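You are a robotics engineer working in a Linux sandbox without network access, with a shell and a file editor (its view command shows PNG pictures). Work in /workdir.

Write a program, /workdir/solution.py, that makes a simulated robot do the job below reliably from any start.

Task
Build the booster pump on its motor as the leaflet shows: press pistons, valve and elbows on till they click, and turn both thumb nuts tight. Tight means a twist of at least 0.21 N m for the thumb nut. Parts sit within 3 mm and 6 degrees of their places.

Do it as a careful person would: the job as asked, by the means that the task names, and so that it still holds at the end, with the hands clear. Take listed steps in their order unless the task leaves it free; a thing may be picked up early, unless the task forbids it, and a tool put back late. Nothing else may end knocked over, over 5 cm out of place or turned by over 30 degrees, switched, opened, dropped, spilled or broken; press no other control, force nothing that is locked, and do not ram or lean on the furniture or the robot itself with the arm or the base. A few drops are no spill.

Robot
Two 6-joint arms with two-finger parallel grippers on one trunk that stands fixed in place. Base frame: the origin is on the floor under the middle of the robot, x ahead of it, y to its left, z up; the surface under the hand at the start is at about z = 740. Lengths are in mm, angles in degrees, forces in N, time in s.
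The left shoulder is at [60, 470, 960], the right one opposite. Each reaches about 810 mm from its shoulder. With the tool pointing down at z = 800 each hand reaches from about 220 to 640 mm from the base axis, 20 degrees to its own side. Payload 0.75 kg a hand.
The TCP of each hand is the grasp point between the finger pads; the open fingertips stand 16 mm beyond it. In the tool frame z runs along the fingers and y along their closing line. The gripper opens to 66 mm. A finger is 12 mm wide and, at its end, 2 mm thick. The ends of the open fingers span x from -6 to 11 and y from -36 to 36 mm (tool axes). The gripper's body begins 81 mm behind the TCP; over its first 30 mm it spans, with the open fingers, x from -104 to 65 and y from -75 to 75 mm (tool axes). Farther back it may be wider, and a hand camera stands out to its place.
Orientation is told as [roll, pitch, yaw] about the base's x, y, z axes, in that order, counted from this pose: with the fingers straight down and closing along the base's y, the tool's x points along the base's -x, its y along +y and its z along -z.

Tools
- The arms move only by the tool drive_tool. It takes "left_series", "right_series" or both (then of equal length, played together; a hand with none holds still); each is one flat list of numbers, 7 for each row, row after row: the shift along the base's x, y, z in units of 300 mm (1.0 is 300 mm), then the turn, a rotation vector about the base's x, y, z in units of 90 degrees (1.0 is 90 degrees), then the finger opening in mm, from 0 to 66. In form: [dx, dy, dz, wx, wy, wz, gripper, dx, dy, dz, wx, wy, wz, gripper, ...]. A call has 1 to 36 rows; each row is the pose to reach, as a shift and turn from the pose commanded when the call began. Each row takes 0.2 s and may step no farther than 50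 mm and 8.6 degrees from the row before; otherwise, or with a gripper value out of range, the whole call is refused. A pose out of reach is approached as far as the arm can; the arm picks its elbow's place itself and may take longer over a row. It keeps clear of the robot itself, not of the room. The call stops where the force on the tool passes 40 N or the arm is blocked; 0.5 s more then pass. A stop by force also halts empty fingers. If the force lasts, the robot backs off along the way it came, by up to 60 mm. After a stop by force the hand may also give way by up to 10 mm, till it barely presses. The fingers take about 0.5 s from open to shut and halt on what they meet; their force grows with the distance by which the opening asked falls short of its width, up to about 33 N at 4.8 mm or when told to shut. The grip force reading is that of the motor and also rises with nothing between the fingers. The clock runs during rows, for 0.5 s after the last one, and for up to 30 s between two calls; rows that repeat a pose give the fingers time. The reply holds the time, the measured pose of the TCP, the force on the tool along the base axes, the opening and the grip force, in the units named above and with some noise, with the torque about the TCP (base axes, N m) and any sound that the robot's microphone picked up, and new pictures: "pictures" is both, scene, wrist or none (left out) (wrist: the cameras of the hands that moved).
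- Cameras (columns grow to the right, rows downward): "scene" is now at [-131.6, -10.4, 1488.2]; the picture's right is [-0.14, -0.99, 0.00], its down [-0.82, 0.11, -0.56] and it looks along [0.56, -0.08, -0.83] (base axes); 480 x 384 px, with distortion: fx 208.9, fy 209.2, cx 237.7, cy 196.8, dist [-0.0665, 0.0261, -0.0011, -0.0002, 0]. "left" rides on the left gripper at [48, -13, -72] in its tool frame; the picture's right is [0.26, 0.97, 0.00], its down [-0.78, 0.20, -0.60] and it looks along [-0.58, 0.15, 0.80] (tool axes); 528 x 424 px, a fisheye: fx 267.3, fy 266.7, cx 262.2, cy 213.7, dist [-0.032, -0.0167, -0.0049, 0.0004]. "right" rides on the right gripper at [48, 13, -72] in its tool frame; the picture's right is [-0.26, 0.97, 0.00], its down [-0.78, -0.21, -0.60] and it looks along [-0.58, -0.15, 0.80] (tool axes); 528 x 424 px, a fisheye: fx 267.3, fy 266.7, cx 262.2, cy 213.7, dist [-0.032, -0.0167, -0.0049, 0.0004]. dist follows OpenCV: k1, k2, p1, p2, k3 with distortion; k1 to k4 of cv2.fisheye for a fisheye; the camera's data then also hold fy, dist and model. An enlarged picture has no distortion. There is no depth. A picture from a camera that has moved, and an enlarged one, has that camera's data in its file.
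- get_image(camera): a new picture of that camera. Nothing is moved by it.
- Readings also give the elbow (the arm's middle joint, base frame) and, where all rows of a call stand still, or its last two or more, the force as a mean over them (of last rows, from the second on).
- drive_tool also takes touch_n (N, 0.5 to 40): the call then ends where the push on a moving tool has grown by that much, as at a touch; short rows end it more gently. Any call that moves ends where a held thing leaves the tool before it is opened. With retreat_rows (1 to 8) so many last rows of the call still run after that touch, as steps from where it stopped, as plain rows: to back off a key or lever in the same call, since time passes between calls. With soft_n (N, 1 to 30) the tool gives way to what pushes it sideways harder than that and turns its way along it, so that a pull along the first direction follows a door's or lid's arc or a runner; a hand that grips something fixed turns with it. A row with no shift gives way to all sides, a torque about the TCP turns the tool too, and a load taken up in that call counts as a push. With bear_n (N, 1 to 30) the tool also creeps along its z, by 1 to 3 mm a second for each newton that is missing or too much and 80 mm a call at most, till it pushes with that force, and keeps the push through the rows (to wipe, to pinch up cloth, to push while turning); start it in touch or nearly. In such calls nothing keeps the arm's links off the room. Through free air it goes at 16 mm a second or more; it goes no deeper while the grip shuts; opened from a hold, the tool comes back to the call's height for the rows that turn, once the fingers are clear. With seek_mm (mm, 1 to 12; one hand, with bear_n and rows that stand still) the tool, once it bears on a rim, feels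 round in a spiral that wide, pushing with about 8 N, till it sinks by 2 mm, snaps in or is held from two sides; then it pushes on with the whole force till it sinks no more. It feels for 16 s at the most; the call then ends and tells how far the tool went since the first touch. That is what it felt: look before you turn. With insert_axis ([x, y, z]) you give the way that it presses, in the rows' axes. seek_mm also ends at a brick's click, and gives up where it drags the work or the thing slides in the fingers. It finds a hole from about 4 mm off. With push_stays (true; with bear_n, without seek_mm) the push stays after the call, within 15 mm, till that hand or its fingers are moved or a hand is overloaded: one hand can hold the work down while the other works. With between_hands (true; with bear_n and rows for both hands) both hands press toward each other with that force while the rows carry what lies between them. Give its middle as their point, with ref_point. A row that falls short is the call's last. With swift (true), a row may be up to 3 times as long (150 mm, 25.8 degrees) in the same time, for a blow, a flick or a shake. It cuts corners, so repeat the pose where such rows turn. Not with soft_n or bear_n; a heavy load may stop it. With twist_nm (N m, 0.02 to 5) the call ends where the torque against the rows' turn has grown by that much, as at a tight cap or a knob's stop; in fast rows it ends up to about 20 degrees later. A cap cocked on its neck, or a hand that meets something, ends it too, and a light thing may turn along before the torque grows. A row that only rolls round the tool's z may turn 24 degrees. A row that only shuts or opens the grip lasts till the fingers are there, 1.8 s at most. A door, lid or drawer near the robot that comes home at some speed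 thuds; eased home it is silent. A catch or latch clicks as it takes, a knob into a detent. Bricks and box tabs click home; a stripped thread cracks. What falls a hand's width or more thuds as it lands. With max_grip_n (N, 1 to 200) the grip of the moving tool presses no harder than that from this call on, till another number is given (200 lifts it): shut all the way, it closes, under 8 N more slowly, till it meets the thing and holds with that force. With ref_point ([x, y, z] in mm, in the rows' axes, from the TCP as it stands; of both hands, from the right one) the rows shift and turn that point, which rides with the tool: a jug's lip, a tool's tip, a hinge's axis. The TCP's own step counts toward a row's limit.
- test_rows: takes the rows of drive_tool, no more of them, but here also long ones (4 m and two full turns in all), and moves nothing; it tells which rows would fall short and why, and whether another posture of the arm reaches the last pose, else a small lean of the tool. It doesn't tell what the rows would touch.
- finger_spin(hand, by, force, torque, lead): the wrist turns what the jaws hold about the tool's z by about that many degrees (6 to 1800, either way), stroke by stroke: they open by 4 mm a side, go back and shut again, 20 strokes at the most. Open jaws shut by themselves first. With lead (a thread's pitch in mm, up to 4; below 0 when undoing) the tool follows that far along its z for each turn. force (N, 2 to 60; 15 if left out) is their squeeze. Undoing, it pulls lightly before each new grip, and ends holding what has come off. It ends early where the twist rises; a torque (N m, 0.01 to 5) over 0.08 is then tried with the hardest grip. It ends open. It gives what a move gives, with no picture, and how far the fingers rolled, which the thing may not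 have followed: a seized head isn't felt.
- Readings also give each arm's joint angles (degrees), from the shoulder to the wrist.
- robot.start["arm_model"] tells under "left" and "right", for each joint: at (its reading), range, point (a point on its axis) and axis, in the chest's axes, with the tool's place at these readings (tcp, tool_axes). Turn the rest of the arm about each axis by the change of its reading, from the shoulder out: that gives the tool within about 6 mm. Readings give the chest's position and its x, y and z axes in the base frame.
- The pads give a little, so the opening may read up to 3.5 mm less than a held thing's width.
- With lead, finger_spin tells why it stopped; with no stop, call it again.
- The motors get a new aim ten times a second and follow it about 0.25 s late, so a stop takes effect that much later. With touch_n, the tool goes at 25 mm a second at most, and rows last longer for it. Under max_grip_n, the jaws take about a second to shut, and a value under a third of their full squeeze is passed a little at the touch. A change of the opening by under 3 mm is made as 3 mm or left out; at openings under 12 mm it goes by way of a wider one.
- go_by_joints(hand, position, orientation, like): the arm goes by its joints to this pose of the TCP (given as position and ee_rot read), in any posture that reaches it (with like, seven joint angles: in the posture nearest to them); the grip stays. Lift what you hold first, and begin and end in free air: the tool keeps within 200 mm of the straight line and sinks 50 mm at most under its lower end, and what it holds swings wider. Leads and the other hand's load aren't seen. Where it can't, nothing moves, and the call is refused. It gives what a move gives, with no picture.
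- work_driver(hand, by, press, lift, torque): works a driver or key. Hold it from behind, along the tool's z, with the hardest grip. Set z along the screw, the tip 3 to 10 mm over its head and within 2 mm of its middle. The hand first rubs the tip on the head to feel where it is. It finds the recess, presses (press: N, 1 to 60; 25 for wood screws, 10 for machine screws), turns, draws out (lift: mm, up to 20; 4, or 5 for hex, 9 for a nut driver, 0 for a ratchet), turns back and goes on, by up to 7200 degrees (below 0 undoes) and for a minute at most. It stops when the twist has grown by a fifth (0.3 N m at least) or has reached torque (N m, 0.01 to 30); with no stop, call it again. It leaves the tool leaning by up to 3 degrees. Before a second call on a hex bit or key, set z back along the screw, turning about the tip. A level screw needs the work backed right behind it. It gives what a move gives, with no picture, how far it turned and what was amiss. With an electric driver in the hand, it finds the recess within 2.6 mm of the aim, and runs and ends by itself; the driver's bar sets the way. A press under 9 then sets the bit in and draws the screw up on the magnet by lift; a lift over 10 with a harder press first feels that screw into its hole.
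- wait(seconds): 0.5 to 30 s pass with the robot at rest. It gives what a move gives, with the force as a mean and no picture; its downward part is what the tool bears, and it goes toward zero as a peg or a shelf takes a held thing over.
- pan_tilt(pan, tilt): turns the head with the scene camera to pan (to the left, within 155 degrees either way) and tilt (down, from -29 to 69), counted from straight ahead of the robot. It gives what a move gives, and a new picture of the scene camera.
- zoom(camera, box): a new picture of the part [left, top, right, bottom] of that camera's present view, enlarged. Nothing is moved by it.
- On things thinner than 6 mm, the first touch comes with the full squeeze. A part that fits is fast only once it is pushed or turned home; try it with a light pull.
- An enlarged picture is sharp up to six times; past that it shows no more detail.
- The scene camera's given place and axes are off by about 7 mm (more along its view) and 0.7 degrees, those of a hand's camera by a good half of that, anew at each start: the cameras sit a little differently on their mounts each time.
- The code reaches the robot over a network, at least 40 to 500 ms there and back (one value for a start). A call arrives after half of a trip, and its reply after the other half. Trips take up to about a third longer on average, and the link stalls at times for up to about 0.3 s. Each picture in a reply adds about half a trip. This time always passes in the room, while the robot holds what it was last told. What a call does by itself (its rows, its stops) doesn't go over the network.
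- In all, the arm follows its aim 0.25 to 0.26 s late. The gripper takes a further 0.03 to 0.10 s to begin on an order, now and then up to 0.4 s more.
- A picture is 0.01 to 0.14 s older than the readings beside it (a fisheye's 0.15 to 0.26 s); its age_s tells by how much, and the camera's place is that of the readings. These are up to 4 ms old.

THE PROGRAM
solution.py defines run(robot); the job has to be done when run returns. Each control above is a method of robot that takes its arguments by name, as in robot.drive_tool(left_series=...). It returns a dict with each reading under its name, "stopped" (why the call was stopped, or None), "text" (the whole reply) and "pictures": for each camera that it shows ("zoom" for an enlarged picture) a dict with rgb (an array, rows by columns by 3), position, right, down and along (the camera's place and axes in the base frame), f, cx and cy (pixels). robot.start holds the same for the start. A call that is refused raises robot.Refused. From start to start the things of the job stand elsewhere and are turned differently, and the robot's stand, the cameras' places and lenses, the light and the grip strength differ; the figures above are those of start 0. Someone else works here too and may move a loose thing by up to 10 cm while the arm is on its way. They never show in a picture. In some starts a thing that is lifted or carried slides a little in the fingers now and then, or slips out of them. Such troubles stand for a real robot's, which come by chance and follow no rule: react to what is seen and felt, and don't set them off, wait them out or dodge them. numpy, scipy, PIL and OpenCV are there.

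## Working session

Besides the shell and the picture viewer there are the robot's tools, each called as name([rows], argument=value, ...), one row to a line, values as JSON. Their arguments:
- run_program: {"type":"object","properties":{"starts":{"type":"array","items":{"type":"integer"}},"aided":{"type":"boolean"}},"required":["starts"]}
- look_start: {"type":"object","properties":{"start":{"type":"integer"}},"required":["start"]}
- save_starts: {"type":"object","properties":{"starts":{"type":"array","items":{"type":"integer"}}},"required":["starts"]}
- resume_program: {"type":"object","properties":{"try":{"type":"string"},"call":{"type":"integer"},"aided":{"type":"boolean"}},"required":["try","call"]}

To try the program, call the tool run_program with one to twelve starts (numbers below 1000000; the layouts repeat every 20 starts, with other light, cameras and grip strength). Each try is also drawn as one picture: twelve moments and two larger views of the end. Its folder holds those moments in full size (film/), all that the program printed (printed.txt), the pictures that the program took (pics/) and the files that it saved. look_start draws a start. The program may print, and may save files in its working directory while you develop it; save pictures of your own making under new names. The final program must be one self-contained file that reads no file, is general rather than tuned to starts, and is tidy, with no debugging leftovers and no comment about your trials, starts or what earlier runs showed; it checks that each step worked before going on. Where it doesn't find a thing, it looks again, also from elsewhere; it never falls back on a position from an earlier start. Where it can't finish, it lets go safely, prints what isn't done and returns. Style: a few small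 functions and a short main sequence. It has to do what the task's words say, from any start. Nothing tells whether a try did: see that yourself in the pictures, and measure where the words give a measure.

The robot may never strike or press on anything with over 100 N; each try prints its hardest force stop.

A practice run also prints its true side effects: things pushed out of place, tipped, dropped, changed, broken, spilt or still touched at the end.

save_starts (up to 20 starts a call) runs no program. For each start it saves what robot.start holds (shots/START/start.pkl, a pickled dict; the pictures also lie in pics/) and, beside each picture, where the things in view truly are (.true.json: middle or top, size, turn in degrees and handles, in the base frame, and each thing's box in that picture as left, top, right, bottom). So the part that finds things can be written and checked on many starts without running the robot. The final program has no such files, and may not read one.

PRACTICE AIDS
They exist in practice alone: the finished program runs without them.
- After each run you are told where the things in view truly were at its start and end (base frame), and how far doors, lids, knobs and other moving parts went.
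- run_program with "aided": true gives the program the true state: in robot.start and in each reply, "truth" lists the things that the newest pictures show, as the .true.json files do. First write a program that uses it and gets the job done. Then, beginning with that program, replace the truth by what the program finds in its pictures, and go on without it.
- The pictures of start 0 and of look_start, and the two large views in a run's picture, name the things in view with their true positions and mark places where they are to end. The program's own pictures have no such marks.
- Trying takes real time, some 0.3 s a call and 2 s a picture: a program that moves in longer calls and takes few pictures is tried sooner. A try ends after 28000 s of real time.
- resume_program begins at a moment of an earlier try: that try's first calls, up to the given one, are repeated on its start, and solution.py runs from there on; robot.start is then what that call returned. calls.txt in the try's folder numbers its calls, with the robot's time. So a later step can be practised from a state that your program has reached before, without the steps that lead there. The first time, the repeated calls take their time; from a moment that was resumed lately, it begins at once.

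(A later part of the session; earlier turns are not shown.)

```bash
cd /workdir; cat dev/lg.sh dev/ev.sh dev/en.sh; cat dev/hooks.py; bash dev/ev.sh 043_start125 900 1200 | cut -c1-200 | head -120
```

```text
#!/bin/bash
# lg.sh run from to : compact log
awk -v a=$2 -v b=$3 '{n=$1; gsub(/[\[\]]/,"",n); if ((n+0>=a && n+0<=b) || $1 !~ /^\[/) print}' /workdir/runs/$1*/log.txt | sed -E 's/ q \([^)]*\)//; s/ M \([^)]*\)//; s/ [0-9.]+s$//; s/\{.max_grip_n.: 200\}//; s/ sd \(.*//; s/ n[0-9]+ / /' | cut -c1-${4:-150}
# dev/ev.sh RUN from to : events, with the false searches left out
awk -v a=$2 -v b=$3 '{n=substr($1,2)+0; if (n>=a && n<=b) print}' runs/$1/log.txt | grep -E "==== step|PRINT|STOPPED|EXAMINE|TRUTH|plan|DROPPING|KEY|GUIDED False|FIRM|DRAG" | grep -v -E "heard (snap|thud)" | sed -E "s/'foot_top_z': //; s/; the commanded pose.*//; s/\(the readings.*//; s/\.0//g; s/'tilt': /t/g; s/\[[0-9]+, [0-9]+, [0-9]+\], (-?[0-9]+), \{/y\1 {/g" | awk '{k=$0; sub(/^\[[0-9]+\] /,"",k); if (k ~ /^TRUTH/) { if (k!=lt) print; lt=k } else if (k ~ /^EXAMINE False/) nf++; else if (!(k in seen) || k !~ /PRINT|STOPPED/) { if (nf) print "  (" nf " false)"; nf=0; print; seen[k]=1 }; if (k ~ /==== step/) delete seen }' | cut -c1-${4:-150}
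#!/bin/bash
# en.sh RUN from to : only moves of held parts, with rot
/workdir/dev/lg.sh $1 $2 $3 200 | grep -E "^\[[0-9]+\] ([RL] |--)" | sed -E 's/ t[0-9]+//; s/ M [-0-9.]+//; s/ g [0-9.]+ *//; s/(drive housing|head gasket|valve plate|pump head|diaphragm|outlet valve|thumb nut|cam bearing|wobble plate|piston|elbow) //; s/to \([-0-9.]+ [-0-9.]+ ([-0-9.]+)\)/z\1/'

# ================= dev hooks
import pickle, time, traceback, os, sys, io
np.set_printoptions(precision=2, suppress=True, linewidth=250)
CFG = dict(stop=99, resume=None, draw=True)
#CFG
_S = dict(calls=0, pic=None, n=0, clock=0, t0=time.time())
_log = open('log.txt', 'w', buffering=1)
_fits = open('fits.pkl', 'wb')
def LOG(*a): print(f"[{_S['calls']}]", *a, file=_log)
def F(v, p=1): return '(' + ' '.join(f'{x:.{p}f}' for x in np.ravel(v)) + ')'
class Rec:
    def __init__(s, robot): s.r = robot; s.start = robot.start; s.Refused = robot.Refused; s.f = open('replies.pkl', 'wb'); s.dump('start', {}, robot.start)
    def dump(s, name, kw, o):
        o2 = dict(o); o2['pictures'] = {k: {**p, 'rgb': cv2.imencode('.png', np.asarray(p['rgb']), [cv2.IMWRITE_PNG_COMPRESSION, 1])[1]} for k, p in (o.get('pictures') or {}).items()}
        pickle.dump((name, kw, o2), s.f); s.f.flush()
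    def __getattr__(s, name):
        def f(**kw):
            o = getattr(s.r, name)(**kw); _S['calls'] += 1; _S['clock'] = o.get('clock', _S['clock']); s.dump(name, kw, o)
            if o.get('truth'): _S['truth'] = o['truth']
            if o.get('stopped'): LOG('STOPPED', o['stopped'])
            for k in o:
                if any(w in k for w in ('sound', 'reach', 'heard', 'short', 'micro')): LOG('KEY', k, o[k])
            for l in o['text'].split('\n'):
                if any(w in l for w in ('click', 'thud', 'crack', 'slid', 'left the')): LOG('TEXT', l)
            return o
        return f
def wrap_(owner, name, before=None, after=None):
    g = owner if isinstance(owner, dict) else None
    if g is not None and name not in g: return
    if g is None and not hasattr(owner, name): return
    orig = g[name] if g is not None else getattr(owner, name)
    def f(*a, **k):
        b = before(*a, **k) if before else None
        r = orig(*a, **k)
        if after: after(r, b, *a, **k)
        return r
    if g is not None: g[name] = f
    else: setattr(owner, name, f)
def nm(t): return t.kind.name if hasattr(t, 'kind') else type(t).__name__
def _flush():
    if _S['pic'] is not None and CFG['draw']: cv2.imwrite(f"fit_{_S['picn']:04d}.jpg", _S['im'][..., ::-1], [cv2.IMWRITE_JPEG_QUALITY, 88])
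def _overlay(pic, solids, T, others):
    if pic is not _S['pic']: _S['pic'] = pic; _S['picn'] = getattr(pic, 'number', _S['calls']); _S['im'] = pic.image.clip(0, 255).astype(np.uint8)
    P, t = pic.outline(solids, T, others)
    if len(P):
        uv, n = pic.project(P, t, T); close = max(1, .2 * pic.f / T[2, 3]); d, g = pic.nearest_edges(uv, n, 2 * close)
        for u, ok in zip(uv, (g > 0) & (abs(d) < close)): cv2.circle(_S['im'], tuple((u * 16).astype(int).tolist()), 16, (0, 255, 0) if ok else (255, 0, 0), -1, cv2.LINE_AA, 4)
    _flush(); return len(P)
wrap_(Picture, '__init__', after=lambda r, b, s, *a, **k: setattr(s, 'number', _S['calls']))
wrap_(Picture, 'fit', after=lambda r, b, s, solids, T, cov, others=(): _S.update(fit=(r, solids, T, cov, others)))
def _loc(r, b, rig, pic, cam, thing, *a, **k):
    if 'fit' not in _S: return
    fit, solids, T, cov, others = _S.pop('fit'); n = _overlay(pic, solids, fit.T, others)
    if r and hasattr(thing, 'kind'): _P(_fits).dump((pic.number, thing.kind, fit.T, fit.share, others)); _fits.flush()
    d = untwist(inv(T) @ fit.T); d[:3] = thing.T[:3, :3] @ d[:3]
    LOG(f"  fit p{pic.number} {cam.name:5} {nm(thing):13} {'ok ' if r else 'BAD'} sh {fit.share:.2f} me {fit.merit:.2f} n {n} d", F(d), 'sd', F(np.sqrt(np.diag(cov))), f'{time.time() - b:.1f}s')
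wrap_(Rig, 'locate', before=lambda *a, **k: time.time(), after=_loc)
def _line(r, b, arm, frame, T, *a, **k): _S['aim'] = (frame, T)
wrap_(Arm, 'nudge', before=lambda arm, frame, T, *a: _line(0, 0, arm, frame, T)); wrap_(Arm, 'line_to', after=_line); wrap_(Arm, 'swing_to', after=_line)
def _send(r, b, arm, aims, **k):
    s = ''
    if _S.get('aim'):
        fr, T = _S.pop('aim'); s = f"{nm(fr)} to {F(T[:3, 3])} err {F((fr.T - T)[:3, 3])} rot {F(untwist(fr.T @ inv(T))[3:])}"
    else: s = f"tips {F(arm.fingers.T[:3, 3])}"
    LOG(f"{arm.side[0].upper()} t{_S['clock']:.0f} n{len(aims)}", s, 'F', F(arm.force), 'M', arm.twist, f'g {arm.fingers.opening}', 'q', F(arm.joints.read, 0), k or '')
wrap_(Arm, 'send', after=_send)
G = globals()
wrap_(G, 'plan_route', before=lambda *a: time.time(), after=lambda r, b, rig, part, *a, **k: LOG('plan', r[0].arm.side, nm(part), f'w{r[0].width} lean {180 - tilt_of(r[0].T):.0f} heading {yaw_of(r[0].T @ DOWN):.0f} world lean {180 - tilt_of(part.T @ r[0].T):.0f}', '' if r[1] is None else f'via {F(r[1][:3, 3], 0)} tilt {tilt_of(r[1]):.0f}', f'{time.time() - b:.0f}s'))
wrap_(G, 'height_over_seat', after=lambda r, b, rig, arm, part, support, seat, about: LOG('SEAT', nm(part), about, r if r is None else F(untwist(inv(seat) @ part.local))))
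wrap_(G, 'examine', after=lambda r, b, rig, part, spot: LOG('EXAMINE', r, nm(part), F(spot, 0), F(part.T[:3, 3]), f'tilt {tilt_of(part.T):.0f}'))
wrap_(G, 'search', after=lambda r, b, pic, cam, kind, att, level, place, extent, doubt: doubt[3] > 2 and LOG('  search', f'p{pic.number}', kind.name, f'tilt {tilt_of(att):.0f}', *(f'{s:.2f}/{f.share:.2f}{F((cam @ f.T)[:3, 3], 0)}' for s, f in sorted(r, key=lambda e: -e[0])[:2])))
wrap_(G, 'turn_lightly', after=lambda r, b, *a: r and LOG('DRAG'))
wrap_(G, 'is_guided', after=lambda r, b, rig, arm, part, support, goal, entry: LOG('GUIDED', r, nm(part), F(untwist(inv(goal) @ part.T) - [0, 0, entry, 0, 0, 0])))
wrap_(G, 'put_on', after=lambda r, b, *a: LOG('felt', r))
wrap_(G, 'check_nut', after=lambda r, b, rig, arm, nut: LOG('nut', F(nut.local[:3, 3]), F(yaw_of(nut.local) % (360 / 14)), 'motor', F(untwist(rig.motor.T))))
wrap_(G, 'turn_firmly', after=lambda r, b, arm, nut, grip, headings: LOG('FIRM', r, arm.twist))
wrap_(G, 'adopt', after=lambda r, b, rig, pic, cam, part, T: LOG('found', cam.name, nm(part), F(part.T[:3, 3], 0), F(yaw_of(part.T), 0)))
wrap_(Picture, 'painted', after=lambda r, b, s, paint, T, others=(): others and LOG('paint', f'{r:.2f}'))
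_print = print
def print(*a, **k):
    if 'file' not in k: _print(f"[{_S['calls']}] PRINT", *a, file=_log)
    _print(*a, **k)
wrap_(G, 'calibrate', after=lambda r, b, rig, arm: LOG('offsets', F(arm.joints.offsets, 2), 'label', rig.label, 'motor', F(untwist(rig.motor.T), 1)))
for _n in 'enter slide pick bring_over line_up let_go press measure put_down push_home tighten stand_back find recover'.split():
    wrap_(G, _n, before=lambda *a, _n=_n, **k: LOG('--', _n) if _n != 'travel' else None)
class _P(pickle.Pickler):
    def persistent_id(s, o):
        if isinstance(o, Rec): return 'robot'
        if isinstance(o, Kind): return 'K' + o.name
        if isinstance(o, type) and G.get(o.__name__) is o and o.__module__ == Rig.__module__: return 'C' + o.__name__
        if isinstance(o, list):
            for k in G.values():
                if isinstance(k, Kind) and k.solids is o: return 'S' + k.name
class _U(pickle.Unpickler):
    def persistent_load(s, i):
        if i == 'robot': return s.robot
        if i[0] == 'C': return G[i[1:]]
        k = next(k for k in G.values() if isinstance(k, Kind) and k.name == i[1:]); return k if i[0] == 'K' else k.solids
def checkpoint(rig, i):
    with open(f'state_{i}.pkl', 'wb') as f: _P(f).dump((rig, _S['calls']))
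    LOG(f'==== checkpoint {i} real {time.time() - _S["t0"]:.0f}s')
    for p in rig.parts:
        if p.parent is not None or p is rig.motor: LOG('     ', nm(p), F(untwist(inv(rig.motor.T) @ p.T if p is not rig.motor else p.T)))
def run(robot):
    robot = Rec(robot)
    try:
        if CFG['resume']:
            u = _U(open(f"/workdir/runs/{CFG['resume'][0]}/state_{CFG['resume'][1]}.pkl", 'rb')); u.robot = robot; rig, _S['calls'] = u.load(); first = CFG['resume'][1]
        else:
            rig = Rig(robot); first = 0
            if not persist(rig, get_ready): return
        _S['rig'] = rig
        if 'pre' in G: pre(rig)
        STEPS = leaflet(180 * (rig.label < 0))
        for i in range(min(first, len(STEPS)), len(STEPS) + 1):
            checkpoint(rig, i)
            if i >= min(CFG['stop'], len(STEPS)): break
            LOG('==== step', i, STEPS[i][0].name, f"t{_S['clock']:.0f}")
            if not do_step(rig, *STEPS[i]): print('FAILED at step', i, STEPS[i][0].name); break
        if 'extra' in G: extra(rig)
        stand_back(rig)
    except Exception as e:
        LOG(traceback.format_exc()); print('EXC', repr(e)[:300])
[903] GUIDED False thumb nut (0.2 -0.4 -1.2 0.6 -0.1 0.1)
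[926] GUIDED False thumb nut (-0.6 -0 -0.6 0.6 -0.4 0.3)
[952] GUIDED False thumb nut (-1.5 -1 -0.3 -0 0.3 -0)
[973] GUIDED False thumb nut (0.1 -0.9 -0.8 0.3 0 0.3)
[995] GUIDED False thumb nut (0.9 0.4 -0.4 0.9 -0.6 0.2)
[1017] GUIDED False thumb nut (-0.6 0.3 0.1 0.3 -0.1 0.1)
[1018] PRINT Trouble: the thumb nut does not go on.
[1038] plan left thumb nut w28.4 lean 25 heading -129 world lean 25  0s
[1104] PRINT Trouble: the thumb nut is not where it was.
[1139] PRINT FAILED at step 13 thumb nut
```

```bash
cd /workdir; bash dev/lg.sh 043_start125 868 930 170 | sed -E 's/thumb nut/nut/' | head -130
```

```text
[868] R t1223 tips (519.6 -42.0 921.7) F (1.7 -1.5 -1.5) M 0.41 g 26.2 
[868] FIRM True 0.41
[868] -- let_go
[869] R t1224 tips (518.1 -39.1 925.4) F (-2.7 -2.7 -0.9) M 0.02 g 42.1 
[870] R t1226 Fingers to (518.1 -39.1 955.4) err (-0.9 1.2 0.0) rot (0.5 0.2 0.0) F (0.7 -0.6 -2.9) M -0.02 g 42.1 
[870] ==== checkpoint 13 real
[870]       motor (523.1 1.4 851.9 -0.0 -0.2 81.0)
[870]       drive housing (-0.2 0.6 0.1 0.0 0.0 0.1)
[870]       valve plate (0.2 0.7 23.5 0.1 0.0 0.1)
[870]       head gasket (0.3 0.5 38.4 0.0 0.0 0.1)
[870]       wobble plate (0.4 -0.7 4.1 0.1 0.1 -0.3)
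[870]       nut (-42.2 -0.1 59.2 0.1 -0.0 10.7)
[870]       piston (-10.7 -10.9 23.4 0.1 0.0 -0.6)
[870]       pump head (0.2 -0.8 40.7 0.1 0.2 -0.0)
[870]       piston (-10.6 10.4 23.2 0.1 0.0 2.0)
[870]       piston (11.6 -11.0 23.4 0.1 0.0 0.4)
[870]       outlet valve (0.1 0.4 38.7 0.1 0.0 0.2)
[870]       cam bearing (0.2 0.1 0.3 -0.0 -0.0 0.8)
[870]       piston (11.4 10.6 23.3 0.1 0.0 1.2)
[870]       diaphragm (0.4 0.1 19.9 0.1 0.0 0.2)
[870] ==== step 13 nut t1226
[870] plan right nut w28.4 lean 45 heading -103 world lean 45 
[871] L t1231 Fingers to (392.3 113.7 1022.4) err (-0.5 0.3 -4.2) rot (0.0 0.2 -0.1) F (-2.9 2.8 -0.7) M 0.01 g 65.5 
[871] -- pick
[873] R t1238 Fingers to (466.3 -317.6 806.1) err (2.0 2.6 11.5) rot (-0.7 -1.0 0.3) F (-0.4 -0.8 1.6) M 0.01 g 37.3 
[874]   fit p874 right nut     ok  sh 0.89 me 0.88 n 136 d (-0.6 -0.2 -1.1 -0.0 0.1 -2.4)
[875] R t1240 Fingers to (466.0 -317.4 772.7) err (-0.5 0.5 1.5) rot (0.1 -0.0 -0.3) F (-0.4 -1.2 0.9) M -0.04 g 37.3 
[876]   fit p876 right nut     ok  sh 0.93 me 0.90 n 141 d (1.0 0.6 -0.4 0.1 0.0 0.1)
[876]   fit p876 right Fingers       ok  sh 0.84 me 0.84 n 121 d (-0.0 -0.1 -0.0 -0.0 0.0 -0.0)
[877] R t1241 Fingers to (466.4 -317.3 766.5) err (0.2 0.7 1.0) rot (0.6 -0.4 0.2) F (0.2 1.0 1.3) M -0.06 g 37.3 
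[878] R t1242 Fingers to (466.4 -317.3 752.1) err (-1.4 -1.8 -1.7) rot (-0.3 0.5 0.3) F (-3.4 -2.0 2.0) M -0.06 g 37.3 
[879] R t1243 Fingers to (466.4 -317.3 751.1) err (0.1 -1.0 -1.0) rot (0.1 -0.1 -0.0) F (-0.6 -0.1 -0.4) M -0.04 g 37.3 
[880] R t1244 Fingers to (466.4 -317.3 751.1) err (0.7 0.3 -0.6) rot (0.3 -0.2 -0.1) F (-1.7 -1.1 -0.1) M 0.05 g 37.3 
[881] R t1245 tips (467.2 -316.3 750.8) F (-1.5 -1.0 0.8) M 0.05 g 27.8 
[882] R t1247 nut to (466.4 -313.1 788.7) err (-0.3 -0.2 -5.0) rot (-0.4 0.3 -0.2) F (4.1 3.0 -2.7) M 0.04 g 27.8 
[882] -- bring_over
[883]   fit p883 right nut     ok  sh 0.97 me 0.97 n 128 d (0.8 0.4 0.9 0.1 -0.1 -0.3)
[884] R t1249 nut to (466.7 -312.9 802.0) err (0.2 0.1 -0.3) rot (0.2 0.2 0.3) F (4.1 2.1 -3.3) M 0.06 g 27.8 
[886] R t1257 nut to (529.5 42.8 951.5) err (1.9 -1.6 6.6) rot (1.0 -0.1 0.1) F (-4.8 -3.3 -0.4) M 0.01 g 27.8 
[887]   fit p887 left  motor         ok  sh 0.59 me 0.54 n 337 d (1.8 -2.4 1.9 -0.4 0.1 -0.2)
[888] R t1259 nut to (529.8 42.2 951.5) err (1.1 -0.7 0.5) rot (0.3 -0.0 -0.3) F (-4.7 -4.0 -0.7) M -0.01 g 27.8 
[888] -- line_up
[889] R t1260 nut to (529.8 42.2 940.5) err (1.4 0.7 2.7) rot (0.2 -0.3 0.0) F (-1.7 -2.0 0.6) M 0.0 g 27.8 
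[889] -- measure
[891]   fit p890 right nut     ok  sh 0.88 me 0.87 n 128 d (-0.2 -0.3 0.0 0.2 0.0 -0.0)
[891]   fit p890 right motor         BAD sh 0.47 me 0.46 n 34 d (0.5 -0.8 -0.2 -0.0 0.0 -0.0)
[891]   fit p891 left  nut     ok  sh 0.71 me 0.67 n 69 d (-0.1 1.3 -2.3 -0.0 -0.3 0.1)
[891]   fit p891 left  motor         ok  sh 0.68 me 0.67 n 34 d (0.1 0.1 0.0 0.0 0.0 -0.0)
[892] R t1262 nut to (530.1 41.9 932.5) err (-0.8 0.5 2.1) rot (-0.2 0.2 0.2) F (1.7 1.9 0.8) M 0.04 g 27.8 
[892] -- measure
[894]   fit p893 right nut     ok  sh 0.94 me 0.93 n 127 d (-0.2 -0.2 0.2 -0.1 0.1 -0.0)
[894]   fit p893 right motor         ok  sh 0.56 me 0.56 n 34 d (0.0 0.1 0.0 0.0 -0.0 -0.0)
[894]   fit p894 left  nut     ok  sh 0.81 me 0.81 n 59 d (0.1 0.1 0.1 -0.0 -0.1 0.0)
[894]   fit p894 left  motor         ok  sh 0.65 me 0.65 n 34 d (0.0 -0.0 -0.0 0.0 -0.0 -0.0)
[894] -- enter
[895] R t1263 nut to (530.1 41.9 930.0) err (0.8 1.4 0.3) rot (0.1 -0.0 -0.0) F (-2.4 -3.2 0.0) M -0.03 g 27.8 
[896] R t1264 nut to (530.1 41.9 927.5) err (-0.4 -1.2 -2.8) rot (-0.9 0.4 0.1) F (-2.3 -3.3 -0.5) M -0.05 g 27.8 
[897] R t1265 nut to (530.1 41.9 922.3) err (0.5 0.7 2.7) rot (-0.4 0.2 -0.0) F (-1.2 -0.7 0.4) M 0.02 g 27.8 
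[898] R t1266 nut to (530.1 41.9 922.5) err (0.3 0.8 1.8) rot (-0.4 0.3 -0.0) F (1.5 1.3 3.4) M 0.05 g 27.8 
[899] R t1267 nut to (530.1 41.9 922.5) err (-0.0 0.5 1.8) rot (-0.5 0.3 0.2) F (0.4 -0.8 4.3) M -0.04 g 27.8 
[900] R t1268 nut to (530.1 41.9 923.1) err (0.1 0.6 1.2) rot (-0.4 0.4 0.1) F (0.8 0.2 7.6) M -0.01 g 27.8 
[901] R t1268 nut to (530.1 41.9 925.4) err (-0.0 0.4 -1.1) rot (-0.5 0.4 0.1) F (4.7 4.3 4.0) M -0.03 g 27.8 
[902] R t1269 nut to (530.1 41.9 923.0) err (-0.1 0.4 1.4) rot (-0.5 0.4 0.2) F (4.0 4.3 6.0) M 0.01 g 27.8 
[903] R t1270 nut to (530.1 41.9 924.4) err (-0.1 0.4 0.0) rot (-0.5 0.3 0.1) F (4.9 4.6 8.1) M 0.06 g 27.8 
[903] GUIDED False nut (0.2 -0.4 -1.2 0.6 -0.1 0.1)
[904] R t1271 tips (531.5 44.8 930.9) F (0.7 2.0 4.4) M -0.01 g 27.8 
[904] -- line_up
[905] R t1272 nut to (530.1 41.9 940.5) err (-2.4 -1.5 -16.0) rot (-1.1 0.9 0.3) F (2.1 1.9 -1.9) M -0.05 g 27.8 
[906] R t1273 nut to (530.1 41.9 940.5) err (-1.4 -1.0 -4.8) rot (-0.2 0.4 -0.1) F (1.7 1.5 -0.6) M 0.0 g 27.8 
[907] R t1274 nut to (530.1 41.9 940.5) err (1.1 0.1 2.0) rot (0.5 -0.3 -0.4) F (2.2 3.1 -1.9) M 0.01 g 27.8 
[907] -- measure
[909]   fit p908 right nut     ok  sh 0.93 me 0.93 n 128 d (-0.3 -0.4 0.2 -0.0 0.1 -0.1)
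[909]   fit p908 right motor         ok  sh 0.59 me 0.59 n 34 d (0.1 -0.3 -0.2 -0.0 0.0 -0.0)
[909]   fit p909 left  nut     ok  sh 0.89 me 0.89 n 56 d (0.2 0.4 -0.5 -0.0 -0.2 0.0)
[909]   fit p909 left  motor         ok  sh 0.62 me 0.62 n 34 d (-0.0 -0.1 -0.0 0.0 0.0 -0.0)
[910] R t1276 nut to (530.1 41.8 932.5) err (-0.6 0.9 5.7) rot (0.3 -0.6 0.2) F (-0.5 0.4 -0.7) M 0.0 g 27.8 
[911] R t1276 nut to (530.1 41.8 932.5) err (-0.1 -0.0 4.7) rot (0.3 -0.7 0.3) F (3.6 2.6 0.5) M 0.02 g 27.8 
[912] R t1277 nut to (530.1 41.8 932.5) err (-0.0 -0.3 4.3) rot (0.3 -0.6 0.2) F (-3.3 -2.7 -0.1) M -0.03 g 27.8 
[913] R t1278 nut to (530.1 41.8 932.5) err (0.3 -0.2 3.1) rot (0.4 -0.5 0.1) F (0.4 0.6 1.2) M 0.0 g 27.8 
[913] -- measure
[915]   fit p914 right nut     ok  sh 0.95 me 0.95 n 127 d (-0.1 -0.1 0.1 -0.1 0.0 0.0)
[915]   fit p914 right motor         ok  sh 0.53 me 0.53 n 34 d (0.1 -0.1 -0.0 0.0 -0.0 -0.0)
[915]   fit p915 left  nut     ok  sh 0.86 me 0.85 n 56 d (-0.3 -0.2 -0.5 0.0 -0.1 -0.0)
[915]   fit p915 left  motor         ok  sh 0.59 me 0.59 n 34 d (-0.0 0.0 -0.1 0.0 -0.0 0.0)
[915] -- enter
[916] R t1280 nut to (530.1 41.8 930.6) err (-0.6 -0.7 -3.1) rot (-0.1 0.5 -0.1) F (-6.1 -4.8 -0.6) M -0.03 g 27.8 
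[917] R t1281 nut to (530.1 41.8 927.2) err (1.1 0.4 1.2) rot (0.3 0.1 -0.3) F (-3.8 -1.7 0.0) M 0.02 g 27.8 
[918] R t1282 nut to (530.1 41.8 927.5) err (-0.3 -0.7 -0.8) rot (-0.2 0.6 -0.2) F (-2.7 -2.6 -0.1) M -0.01 g 27.8 
[919] R t1282 nut to (530.1 41.8 926.4) err (0.1 0.4 0.9) rot (0.1 0.4 0.0) F (-2.6 -3.1 -0.7) M 0.03 g 27.8 
[920] R t1283 nut to (530.1 41.8 924.8) err (0.7 0.5 -0.1) rot (-0.2 0.4 0.2) F (-5.2 -4.8 0.1) M 0.01 g 27.8 
[921] R t1284 nut to (530.1 41.8 922.2) err (0.8 0.3 2.5) rot (-0.3 0.4 0.2) F (-4.0 -3.2 0.6) M -0.07 g 27.8 
[922] R t1285 nut to (530.1 41.8 922.2) err (1.4 0.8 2.6) rot (0.0 0.4 0.2) F (2.1 1.7 6.7) M 0.01 g 27.8 
[923] R t1286 nut to (530.1 41.8 925.7) err (0.7 0.2 -0.8) rot (-0.2 0.9 -0.1) F (0.1 1.1 2.1) M -0.01 g 27.8 
[924] R t1287 nut to (530.1 41.8 922.6) err (0.7 0.2 2.2) rot (-0.2 0.9 -0.2) F (1.4 1.5 6.5) M 0.04 g 27.8 
[925] R t1288 nut to (530.1 41.8 925.6) err (-0.6 -1.0 -0.6) rot (-0.6 1.2 0.3) F (1.1 1.6 2.2) M -0.01 g 27.8 
[926] R t1288 nut to (530.1 41.8 922.7) err (0.5 -0.2 2.2) rot (-0.4 0.6 0.3) F (1.1 1.6 5.4) M 0.01 g 27.8 
[926] GUIDED False nut (-0.6 -0.0 -0.6 0.6 -0.4 0.3)
[927] R t1289 tips (532.1 44.4 932.4) F (-2.5 -4.0 -0.5) M -0.04 g 27.8 
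[927] -- line_up
[928] R t1290 nut to (530.1 41.8 940.5) err (2.1 -0.7 -10.9) rot (-0.6 0.7 -0.2) F (3.3 3.6 -1.9) M 0.01 g 27.8 
[929] R t1291 nut to (530.1 41.8 940.5) err (-0.2 -0.6 -4.4) rot (-0.2 0.9 0.0) F (0.8 1.1 -2.2) M -0.03 g 27.8 
[930] R t1292 nut to (530.1 41.8 940.5) err (0.0 0.4 -0.0) rot (0.1 0.6 0.1) F (1.2 0.9 -2.9) M -0.06 g 27.8 
[930] -- measure
```

```bash
cd /workdir; bash dev/lg.sh 043_start125 1018 1140 170 | sed -E 's/thumb nut/nut/' | head -150
```

```text
[1018] R t1362 tips (532.2 44.0 932.1) F (-3.4 -2.5 -0.3) M -0.04 g 27.8 
[1018] PRINT Trouble: the nut does not go on.
[1018] -- stand_back
[1019]   fit p1019 right nut     ok  sh 0.96 me 0.96 n 129 d (-0.2 -0.2 0.1 0.0 -0.0 0.1)
[1020] R t1364 nut to (530.7 40.7 948.1) err (1.3 0.1 -8.0) rot (-0.6 0.3 -0.2) F (4.8 4.1 -0.9) M 0.04 g 27.8 
[1021] L t1368 Fingers to (380.0 470.0 990.0) err (2.1 0.6 3.8) rot (0.2 -0.3 0.2) F (3.1 0.2 0.6) M -0.01 g 65.5 
[1021] -- put_down
[1022]   fit p1022 right nut     ok  sh 0.95 me 0.95 n 129 d (-0.2 -0.2 0.1 -0.0 -0.0 -0.1)
[1023] R t1370 nut to (532.2 40.6 948.1) err (-2.3 -1.4 -7.5) rot (-0.5 0.7 -0.0) F (-0.2 -0.5 -3.0) M -0.07 g 27.8 
[1024] R t1372 nut to (529.9 39.2 948.1) err (0.7 0.8 3.1) rot (0.2 -0.2 0.2) F (-1.2 -0.9 -1.6) M -0.05 g 27.8 
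[1025] R t1376 nut to (388.4 120.2 878.0) err (2.0 2.5 15.8) rot (1.5 -1.2 -0.1) F (0.1 -0.4 0.8) M 0.01 g 27.8 
[1026] R t1379 nut to (388.4 120.2 770.0) err (-0.9 -1.2 -1.9) rot (-0.1 -0.3 0.1) F (-2.0 -4.4 1.9) M -0.01 g 27.8 
[1027] R t1380 nut to (388.4 120.2 758.0) err (-0.8 0.3 1.0) rot (0.1 0.1 0.2) F (-2.2 -4.1 0.8) M -0.07 g 27.8 
[1027] -- slide
[1028] R t1381 nut to (388.4 120.2 749.0) err (0.9 0.4 2.8) rot (0.8 0.2 0.2) F (-0.8 -1.9 0.8) M -0.1 g 27.8 
[1029] R t1382 nut to (388.4 120.2 742.6) err (0.4 -1.9 -0.6) rot (0.1 0.3 0.1) F (-1.4 -5.0 1.4) M 0.07 g 27.8 
[1030] R t1383 nut to (388.4 120.2 739.6) err (1.4 -0.8 2.0) rot (0.2 -0.0 0.1) F (-2.0 -5.8 3.3) M 0.01 g 27.8 
[1031] R t1384 nut to (388.4 120.2 736.6) err (1.8 -0.1 5.2) rot (0.3 -0.3 0.1) F (-2.7 -6.9 4.9) M 0.03 g 27.8 
[1032] R t1385 nut to (388.4 120.2 733.6) err (2.6 1.4 8.0) rot (0.6 -0.4 0.1) F (-3.2 -7.8 7.9) M 0.03 g 27.8 
[1033] R t1386 tips (394.3 123.5 748.0) F (0.7 2.3 1.0) M -0.04 g 27.8 
[1033] -- let_go
[1034] R t1387 tips (394.4 122.5 746.7) F (0.2 3.0 -0.8) M -0.05 g 36.8 
[1035] R t1388 Fingers to (394.4 122.5 776.7) err (-1.4 -2.6 -10.5) rot (-0.6 0.2 0.1) F (2.9 5.9 -3.2) M 0.07 g 36.8 
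[1036] R t1391 Fingers to (393.1 119.9 883.6) err (-0.6 -2.2 -3.2) rot (-0.2 0.4 0.0) F (0.3 0.5 -2.5) M 0.07 g 36.8 
[1038] R t1398 Fingers to (380.0 -470.0 990.0) err (5.0 5.5 17.9) rot (1.2 -2.4 1.3) F (2.5 0.0 -0.5) M 0.0 g 66.0 
[1038] plan left nut w28.4 lean 25 heading -129 world lean 25 
[1038] -- pick
[1039] L t1403 Fingers to (392.9 121.8 881.4) err (-0.6 2.5 -0.8) rot (0.1 -0.8 -0.6) F (-0.6 2.4 1.1) M 0.05 g 36.6 
[1040] L t1405 Fingers to (392.9 121.8 800.7) err (-0.7 0.3 1.0) rot (0.0 -0.1 -0.3) F (-0.7 0.8 1.9) M 0.0 g 36.6 
[1041]   fit p1041 left  nut     ok  sh 0.99 me 0.99 n 135 d (1.9 -0.8 -0.1 -0.0 0.0 -0.2)
[1042] L t1407 Fingers to (394.4 121.1 767.5) err (-1.5 0.1 -1.3) rot (0.1 0.3 0.2) F (-1.6 2.2 2.0) M 0.07 g 36.6 
[1043]   fit p1043 left  nut     ok  sh 0.99 me 0.99 n 137 d (0.2 -0.1 0.1 -0.1 0.0 -0.0)
[1043]   fit p1043 left  Fingers       ok  sh 0.84 me 0.84 n 114 d (0.1 0.1 -0.1 0.0 0.0 0.0)
[1044] L t1408 Fingers to (394.5 121.0 761.5) err (2.4 -2.8 2.7) rot (-0.6 -0.4 -0.1) F (-0.6 1.3 0.9) M 0.02 g 36.6 
[1045] L t1409 Fingers to (394.5 121.0 761.5) err (-0.3 0.6 0.2) rot (0.1 0.3 -0.0) F (0.8 0.6 1.6) M -0.07 g 36.6 
[1046] L t1411 Fingers to (394.5 121.0 747.1) err (-0.2 1.0 -0.1) rot (0.2 0.0 0.3) F (-0.1 0.0 1.2) M 0.05 g 36.6 
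[1047] L t1412 Fingers to (394.5 121.0 746.1) err (0.0 1.3 -0.2) rot (0.3 -0.1 0.2) F (-0.4 0.4 1.1) M 0.08 g 36.6 
[1048] L t1412 Fingers to (394.5 121.0 746.1) err (0.6 -0.3 -0.2) rot (-0.1 -0.3 0.0) F (-0.6 -0.3 1.9) M 0.04 g 36.6 
[1049] L t1414 tips (395.1 120.5 745.8) F (0.8 -0.6 4.9) M 0.03 g 26.2 
[1050] L t1415 nut to (392.7 121.0 785.1) err (-3.0 2.0 -8.1) rot (0.6 0.9 -0.0) F (-0.2 -0.1 -4.1) M -0.06 g 26.2 
[1050] -- bring_over
[1051]   fit p1051 left  nut     ok  sh 1.00 me 1.00 n 108 d (0.2 -0.4 -0.4 -0.3 0.2 -1.7)
[1052] L t1418 nut to (390.0 122.7 877.3) err (-0.2 -0.8 -0.0) rot (0.3 0.3 -0.4) F (-0.3 -0.6 -3.2) M -0.04 g 26.2 
[1053] L t1422 nut to (529.9 41.6 951.5) err (-1.9 -2.1 4.5) rot (-0.6 1.0 -0.5) F (-5.8 5.1 -2.4) M 0.03 g 26.2 
[1054] R t1426 Fingers to (380.1 -116.2 1023.1) err (0.4 -2.3 -6.7) rot (-0.8 0.6 -0.3) F (-1.7 -3.3 -0.9) M 0.0 g 66.0 
[1055]   fit p1055 right motor         BAD sh 0.52 me 0.46 n 318 d (2.7 -2.5 -0.1 -0.2 0.1 -0.3)
[1056]   fit p1056 right motor         ok  sh 0.83 me 0.82 n 309 d (2.6 -2.7 -0.1 -0.2 -0.0 -2.9)
[1057] L t1428 nut to (534.2 38.6 951.5) err (-0.6 1.6 -1.2) rot (0.3 0.3 -0.0) F (-5.7 5.3 -1.8) M 0.01 g 26.2 
[1057] -- line_up
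[1058] L t1430 nut to (534.2 38.6 940.5) err (2.1 -0.9 -5.4) rot (0.0 -0.1 0.2) F (6.2 -5.8 0.0) M 0.03 g 26.0 
[1059] L t1430 nut to (534.2 38.6 940.5) err (-1.3 0.7 -9.2) rot (0.4 0.7 -0.1) F (2.8 -3.7 -1.8) M 0.01 g 26.0 
[1060] L t1431 nut to (534.2 38.6 940.5) err (0.4 -1.4 0.3) rot (-0.3 -0.1 -0.1) F (-0.8 -0.9 -2.3) M 0.03 g 26.0 
[1060] -- measure
[1062]   fit p1061 left  nut     ok  sh 0.94 me 0.94 n 105 d (0.0 -0.0 -0.1 0.1 -0.1 -0.1)
[1062]   fit p1061 left  motor         ok  sh 0.93 me 0.92 n 40 d (1.0 -1.0 0.4 -0.0 0.0 -0.1)
[1062]   fit p1062 right nut     ok  sh 0.77 me 0.75 n 69 d (0.4 -0.5 0.6 0.0 -0.1 -0.1)
[1062]   fit p1062 right motor         BAD sh 0.35 me 0.35 n 34 d (-0.2 0.2 0.2 -0.0 -0.0 0.1)
[1063] L t1433 nut to (535.0 37.7 932.5) err (0.5 0.4 3.9) rot (-0.3 -0.4 0.0) F (3.2 -3.6 0.9) M -0.03 g 26.0 
[1064] L t1434 nut to (535.0 37.7 932.5) err (-0.1 1.1 -3.4) rot (0.1 -0.2 -0.1) F (2.8 -2.4 -0.1) M 0.02 g 26.0 
[1065] L t1435 nut to (535.0 37.7 932.5) err (-1.1 -0.7 1.3) rot (-0.4 -0.0 -0.2) F (4.2 -4.0 -0.3) M 0.0 g 26.0 
[1065] -- measure
[1067]   fit p1066 left  nut     ok  sh 0.98 me 0.98 n 106 d (-0.1 0.1 0.1 -0.0 -0.0 -0.1)
[1067]   fit p1066 left  motor         ok  sh 0.97 me 0.96 n 29 d (-0.0 -0.3 0.0 0.0 0.0 -0.0)
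[1067]   fit p1067 right nut     ok  sh 0.76 me 0.76 n 70 d (0.0 0.0 -0.1 0.0 -0.0 0.0)
[1067]   fit p1067 right motor         BAD sh 0.35 me 0.35 n 34 d (-0.2 0.2 0.2 -0.0 -0.0 0.0)
[1067] -- enter
[1068] L t1437 nut to (535.0 37.7 930.1) err (-0.5 1.5 -0.6) rot (0.1 -0.1 0.1) F (-3.5 2.2 -1.9) M -0.01 g 26.0 
[1069] L t1438 nut to (535.0 37.7 927.5) err (0.1 0.3 3.9) rot (-0.2 -0.3 -0.0) F (-4.0 3.1 -1.7) M -0.01 g 26.0 
[1070] L t1438 nut to (535.0 37.7 927.5) err (2.0 -1.1 5.0) rot (-0.7 -0.8 0.1) F (2.3 -2.6 0.9) M 0.04 g 26.0 
[1071] L t1439 nut to (535.0 37.7 930.3) err (-1.2 1.1 -1.8) rot (0.0 0.1 -0.1) F (-1.7 1.4 -1.8) M -0.04 g 26.0 
[1072] L t1440 nut to (535.0 37.7 927.5) err (-0.4 -0.3 3.3) rot (-0.4 0.0 -0.0) F (-5.9 5.1 -1.8) M 0.04 g 26.0 
[1073] L t1441 nut to (535.0 37.7 927.5) err (1.4 -1.2 0.3) rot (-0.6 -0.4 -0.1) F (2.1 -1.9 0.9) M 0.0 g 26.0 
[1074] L t1442 nut to (535.0 37.7 927.5) err (-0.5 0.1 -1.9) rot (-0.1 0.1 -0.1) F (3.3 -3.3 -0.6) M -0.02 g 26.0 
[1075] L t1443 nut to (535.0 37.7 923.2) err (-0.1 0.5 2.8) rot (-0.1 0.1 0.2) F (-4.2 4.4 -2.1) M 0.01 g 26.0 
[1076] L t1444 nut to (535.0 37.7 923.5) err (0.7 -0.2 2.0) rot (-0.2 -0.1 0.3) F (-0.1 -0.1 -0.1) M 0.02 g 26.0 
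[1077] L t1444 nut to (535.0 37.7 923.0) err (-0.3 0.7 -0.5) rot (0.1 0.1 -0.2) F (1.0 -1.1 0.9) M 0.02 g 26.0 
[1077] GUIDED True nut (0.6 0.4 -3.1 0.1 -0.1 -0.2)
[1077] -- slide
[1078] L t1445 nut to (535.0 37.7 919.5) err (0.4 0.5 -1.3) rot (0.2 0.0 -0.1) F (1.5 -1.1 0.8) M -0.03 g 26.2 
[1079] L t1446 nut to (535.0 37.7 916.5) err (0.1 0.6 0.0) rot (0.3 0.1 -0.1) F (-0.7 0.8 4.3) M -0.02 g 26.0 
[1079] -- press
[1080] L t1447 tips (536.1 36.7 922.9) F (1.1 -0.6 -4.3) M 0.05 g 26.0 
[1080] -- let_go
[1081] L t1448 tips (535.5 37.4 924.6) F (-5.1 4.2 -1.1) M 0.0 g 32.2 
[1082] L t1449 Fingers to (535.5 37.4 954.6) err (-0.0 0.4 3.9) rot (0.0 -0.0 0.4) F (-5.5 5.9 -2.2) M -0.02 g 32.2 
[1082] felt True
[1082] -- measure
[1084]   fit p1083 left  nut     ok  sh 0.95 me 0.94 n 136 d (-0.6 0.9 -0.5 0.1 -0.1 -0.3)
[1084]   fit p1083 left  motor         BAD sh 0.00 me 0.00 n 6 d (0.0 0.0 0.0 0.0 -0.0 0.0)
[1084]   fit p1084 right nut     ok  sh 0.93 me 0.92 n 150 d (-0.3 0.5 0.0 0.2 0.1 0.1)
[1084]   fit p1084 right motor         BAD sh 0.00 me 0.00 n 6 d (0.0 -0.0 0.0 0.0 0.0 0.0)
[1084] SEAT nut 1 (0.5 0.6 0.3 0.1 -0.0 -0.3)
[1084] -- tighten
[1085] L t1454 Fingers to (395.5 109.4 1022.4) err (-1.0 -0.2 0.5) rot (-0.2 -0.2 -1.0) F (2.4 -4.0 1.2) M -0.01 g 66.0 
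[1086]   fit p1086 left  motor         ok  sh 0.80 me 0.79 n 308 d (-0.8 0.8 -0.5 0.1 -0.1 0.1)
[1087] R t1460 Fingers to (380.0 -470.0 990.0) err (2.1 2.2 5.2) rot (0.4 -1.0 0.2) F (3.5 0.0 0.2) M 0.01 g 66.0 
[1088] L t1464 Fingers to (538.2 38.9 950.1) err (-0.1 -1.9 3.8) rot (-0.2 -1.9 0.7) F (-4.4 6.2 -1.1) M -0.03 g 42.1 
[1089] L t1465 Fingers to (538.2 38.9 947.3) err (0.4 -0.6 -0.0) rot (-0.1 -0.5 -0.1) F (1.2 -2.1 1.0) M 0.07 g 42.1 
[1090]   fit p1090 left  nut     ok  sh 0.89 me 0.88 n 141 d (0.5 0.0 0.1 0.0 0.0 -0.2)
[1090]   fit p1090 left  pump head     ok  sh 0.81 me 0.81 n 216 d (0.1 -0.1 -0.1 -0.0 -0.1 -0.0)
[1090] nut (42.4 0.2 64.7) (25.1) motor (526.1 -3.1 852.0 -0.0 -0.2 77.8)
[1091] L t1466 Fingers to (538.4 39.0 936.4) err (-0.9 -0.4 3.3) rot (0.2 0.2 -0.2) F (1.1 -1.9 1.8) M 0.09 g 42.1 
[1092] L t1467 Fingers to (538.4 39.0 927.4) err (0.3 -0.4 1.7) rot (-0.3 0.3 0.2) F (1.9 -2.7 0.7) M 0.04 g 42.1 
[1093] L t1468 Fingers to (538.4 39.0 925.4) err (-0.1 0.3 -3.5) rot (0.2 0.6 0.0) F (-2.5 2.1 0.0) M -0.02 g 42.1 
[1094] L t1469 Fingers to (538.4 39.0 925.4) err (-0.4 1.0 -7.3) rot (0.5 0.8 0.0) F (4.5 -5.7 0.4) M 0.0 g 42.1 
[1095] L t1470 Fingers to (538.4 39.0 925.4) err (0.9 1.6 -3.5) rot (0.6 0.3 0.2) F (3.1 -3.6 -0.5) M 0.1 g 42.1 
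[1096] L t1472 tips (538.8 39.3 922.7) F (-0.1 0.5 -1.1) M 0.0 g 28.3 {'max_grip_n': 6}
[1097] L t1475 tips (538.0 35.0 922.8) F (2.4 -2.7 0.0) M -0.01 g 28.5 
[1098] L t1477 tips (533.7 35.6 934.7) F (-7.2 4.5 -1.3) M 0.05 g 26.7 
[1099] KEY heard thud
[1099] TEXT heard: thud
[1099] L t1478 tips (533.9 35.1 935.4) F (-5.6 3.9 -1.0) M 0.03 g 41.6 
[1100] L t1480 Fingers to (533.9 35.1 946.4) err (-1.0 -0.5 8.9) rot (-0.3 0.4 -0.7) F (-6.6 4.4 -1.1) M 0.04 g 41.6 
[1101] L t1484 tips (538.1 37.9 935.4) F (-4.5 5.5 -1.3) M -0.02 g 41.6 
[1102]   fit p1102 left  nut     BAD sh 0.30 me 0.28 n 142 d (0.8 0.2 1.3 -0.0 -0.0 2.0)
[1103]   fit p1103 left  nut     BAD sh 0.31 me 0.30 n 142 d (0.9 0.3 1.2 -0.0 -0.0 2.3)
[1104]   fit p1104 left  nut     BAD sh 0.29 me 0.28 n 142 d (3.5 0.6 0.2 -0.0 0.0 -8.0)
[1104] PRINT Trouble: the nut is not where it was.
[1104] -- stand_back
[1104] -- let_go
[1105] L t1487 tips (538.4 38.1 935.7) F (-3.8 5.1 -0.4) M -0.01 g 51.5 
[1106] L t1488 Fingers to (538.4 38.1 965.7) err (0.1 0.2 -0.5) rot (-0.0 -0.1 0.0) F (-4.9 6.7 -1.1) M -0.03 g 51.5 
[1107] L t1494 Fingers to (380.0 470.0 990.0) err (6.5 -0.4 10.2) rot (-0.8 -0.1 -0.5) F (2.9 -0.7 0.9) M -0.01 g 65.5 
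[1107] -- tighten
[1108] L t1498 Fingers to (395.5 109.4 1022.4) err (-3.2 0.6 -4.1) rot (0.1 0.6 -0.5) F (-2.4 1.6 -0.4) M 0.06 g 65.5 
[1109]   fit p1109 left  motor         ok  sh 0.83 me 0.83 n 307 d (-0.7 0.9 0.6 -0.0 -0.0 0.1)
[1110] L t1503 Fingers to (537.7 39.8 949.9) err (0.6 -2.6 1.7) rot (-0.0 -2.0 0.1) F (-3.1 6.0 -1.2) M -0.06 g 41.6 
[1111] L t1504 Fingers to (537.7 39.8 947.1) err (-0.3 -0.1 0.1) rot (0.1 -0.2 -0.2) F (-5.3 6.9 -1.5) M 0.0 g 41.6 
[1112]   fit p1112 left  nut     BAD sh 0.19 me 0.16 n 140 d (1.2 -2.6 -0.8 -0.0 0.0 -8.4)
[1113]   fit p1113 left  nut     BAD sh 0.16 me 0.14 n 140 d (0.2 -2.9 -0.2 0.0 -0.0 13.5)
[1114]   fit p1114 left  nut     BAD sh 0.19 me 0.16 n 141 d (-5.6 -4.5 -1.0 0.1 -0.0 7.4)
[1114] PRINT Trouble: the nut is not where it was.
[1114] -- stand_back
[1115] L t1510 Fingers to (380.0 470.0 990.0) err (7.0 -3.0 11.2) rot (-1.1 -0.2 -0.2) F (3.1 -1.0 0.4) M -0.01 g 65.5 
[1115] -- tighten
[1116] L t1515 Fingers to (394.8 110.2 1022.4) err (-1.4 3.0 -4.3) rot (0.5 0.5 -0.5) F (-1.9 2.2 -0.4) M 0.01 g 65.5 
[1117]   fit p1117 left  motor         ok  sh 0.84 me 0.84 n 307 d (-0.0 0.1 0.7 -0.0 0.0 -0.0)
[1118] L t1520 Fingers to (537.6 39.9 949.9) err (1.2 -2.0 -0.4) rot (-0.3 -1.7 -0.2) F (-3.8 5.4 -0.2) M -0.03 g 41.6 
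[1119] L t1521 Fingers to (537.6 39.9 947.2) err (-1.0 -1.6 0.5) rot (0.2 -0.4 -0.0) F (-2.7 4.0 -0.9) M -0.03 g 41.6 
[1120]   fit p1120 left  nut     BAD sh 0.19 me 0.18 n 140 d (0.1 -0.3 -0.1 -0.0 -0.0 -9.7)
[1121]   fit p1121 left  nut     BAD sh 0.20 me 0.14 n 141 d (1.3 -4.8 -1.3 -0.0 0.1 -16.3)
[1122]   fit p1122 left  nut     BAD sh 0.14 me 0.12 n 140 d (-4.0 -3.2 -1.0 0.1 -0.0 20.5)
[1122] PRINT Trouble: the nut is not where it was.
[1122] -- stand_back
[1123] L t1527 Fingers to (380.0 470.0 990.0) err (4.8 -2.3 10.3) rot (-1.2 0.2 -0.2) F (3.5 0.6 0.4) M 0.0 g 65.5 
[1123] -- tighten
[1124] L t1532 Fingers to (394.8 110.3 1022.4) err (-2.4 0.0 -4.5) rot (0.3 0.3 -0.7) F (-1.4 3.3 -0.7) M -0.01 g 65.5 
[1125]   fit p1125 left  motor         ok  sh 0.82 me 0.82 n 308 d (-0.1 0.0 0.4 -0.0 -0.0 -0.0)
[1126] L t1536 Fingers to (537.5 39.9 949.9) err (1.7 -0.1 1.7) rot (-0.1 -1.6 0.2) F (-3.5 7.6 -1.8) M -0.06 g 41.6 
[1127] L t1538 Fingers to (537.5 39.9 947.2) err (-0.8 -1.9 -0.3) rot (0.2 -0.1 -0.1) F (-5.6 6.5 -0.9) M -0.04 g 41.6 
```

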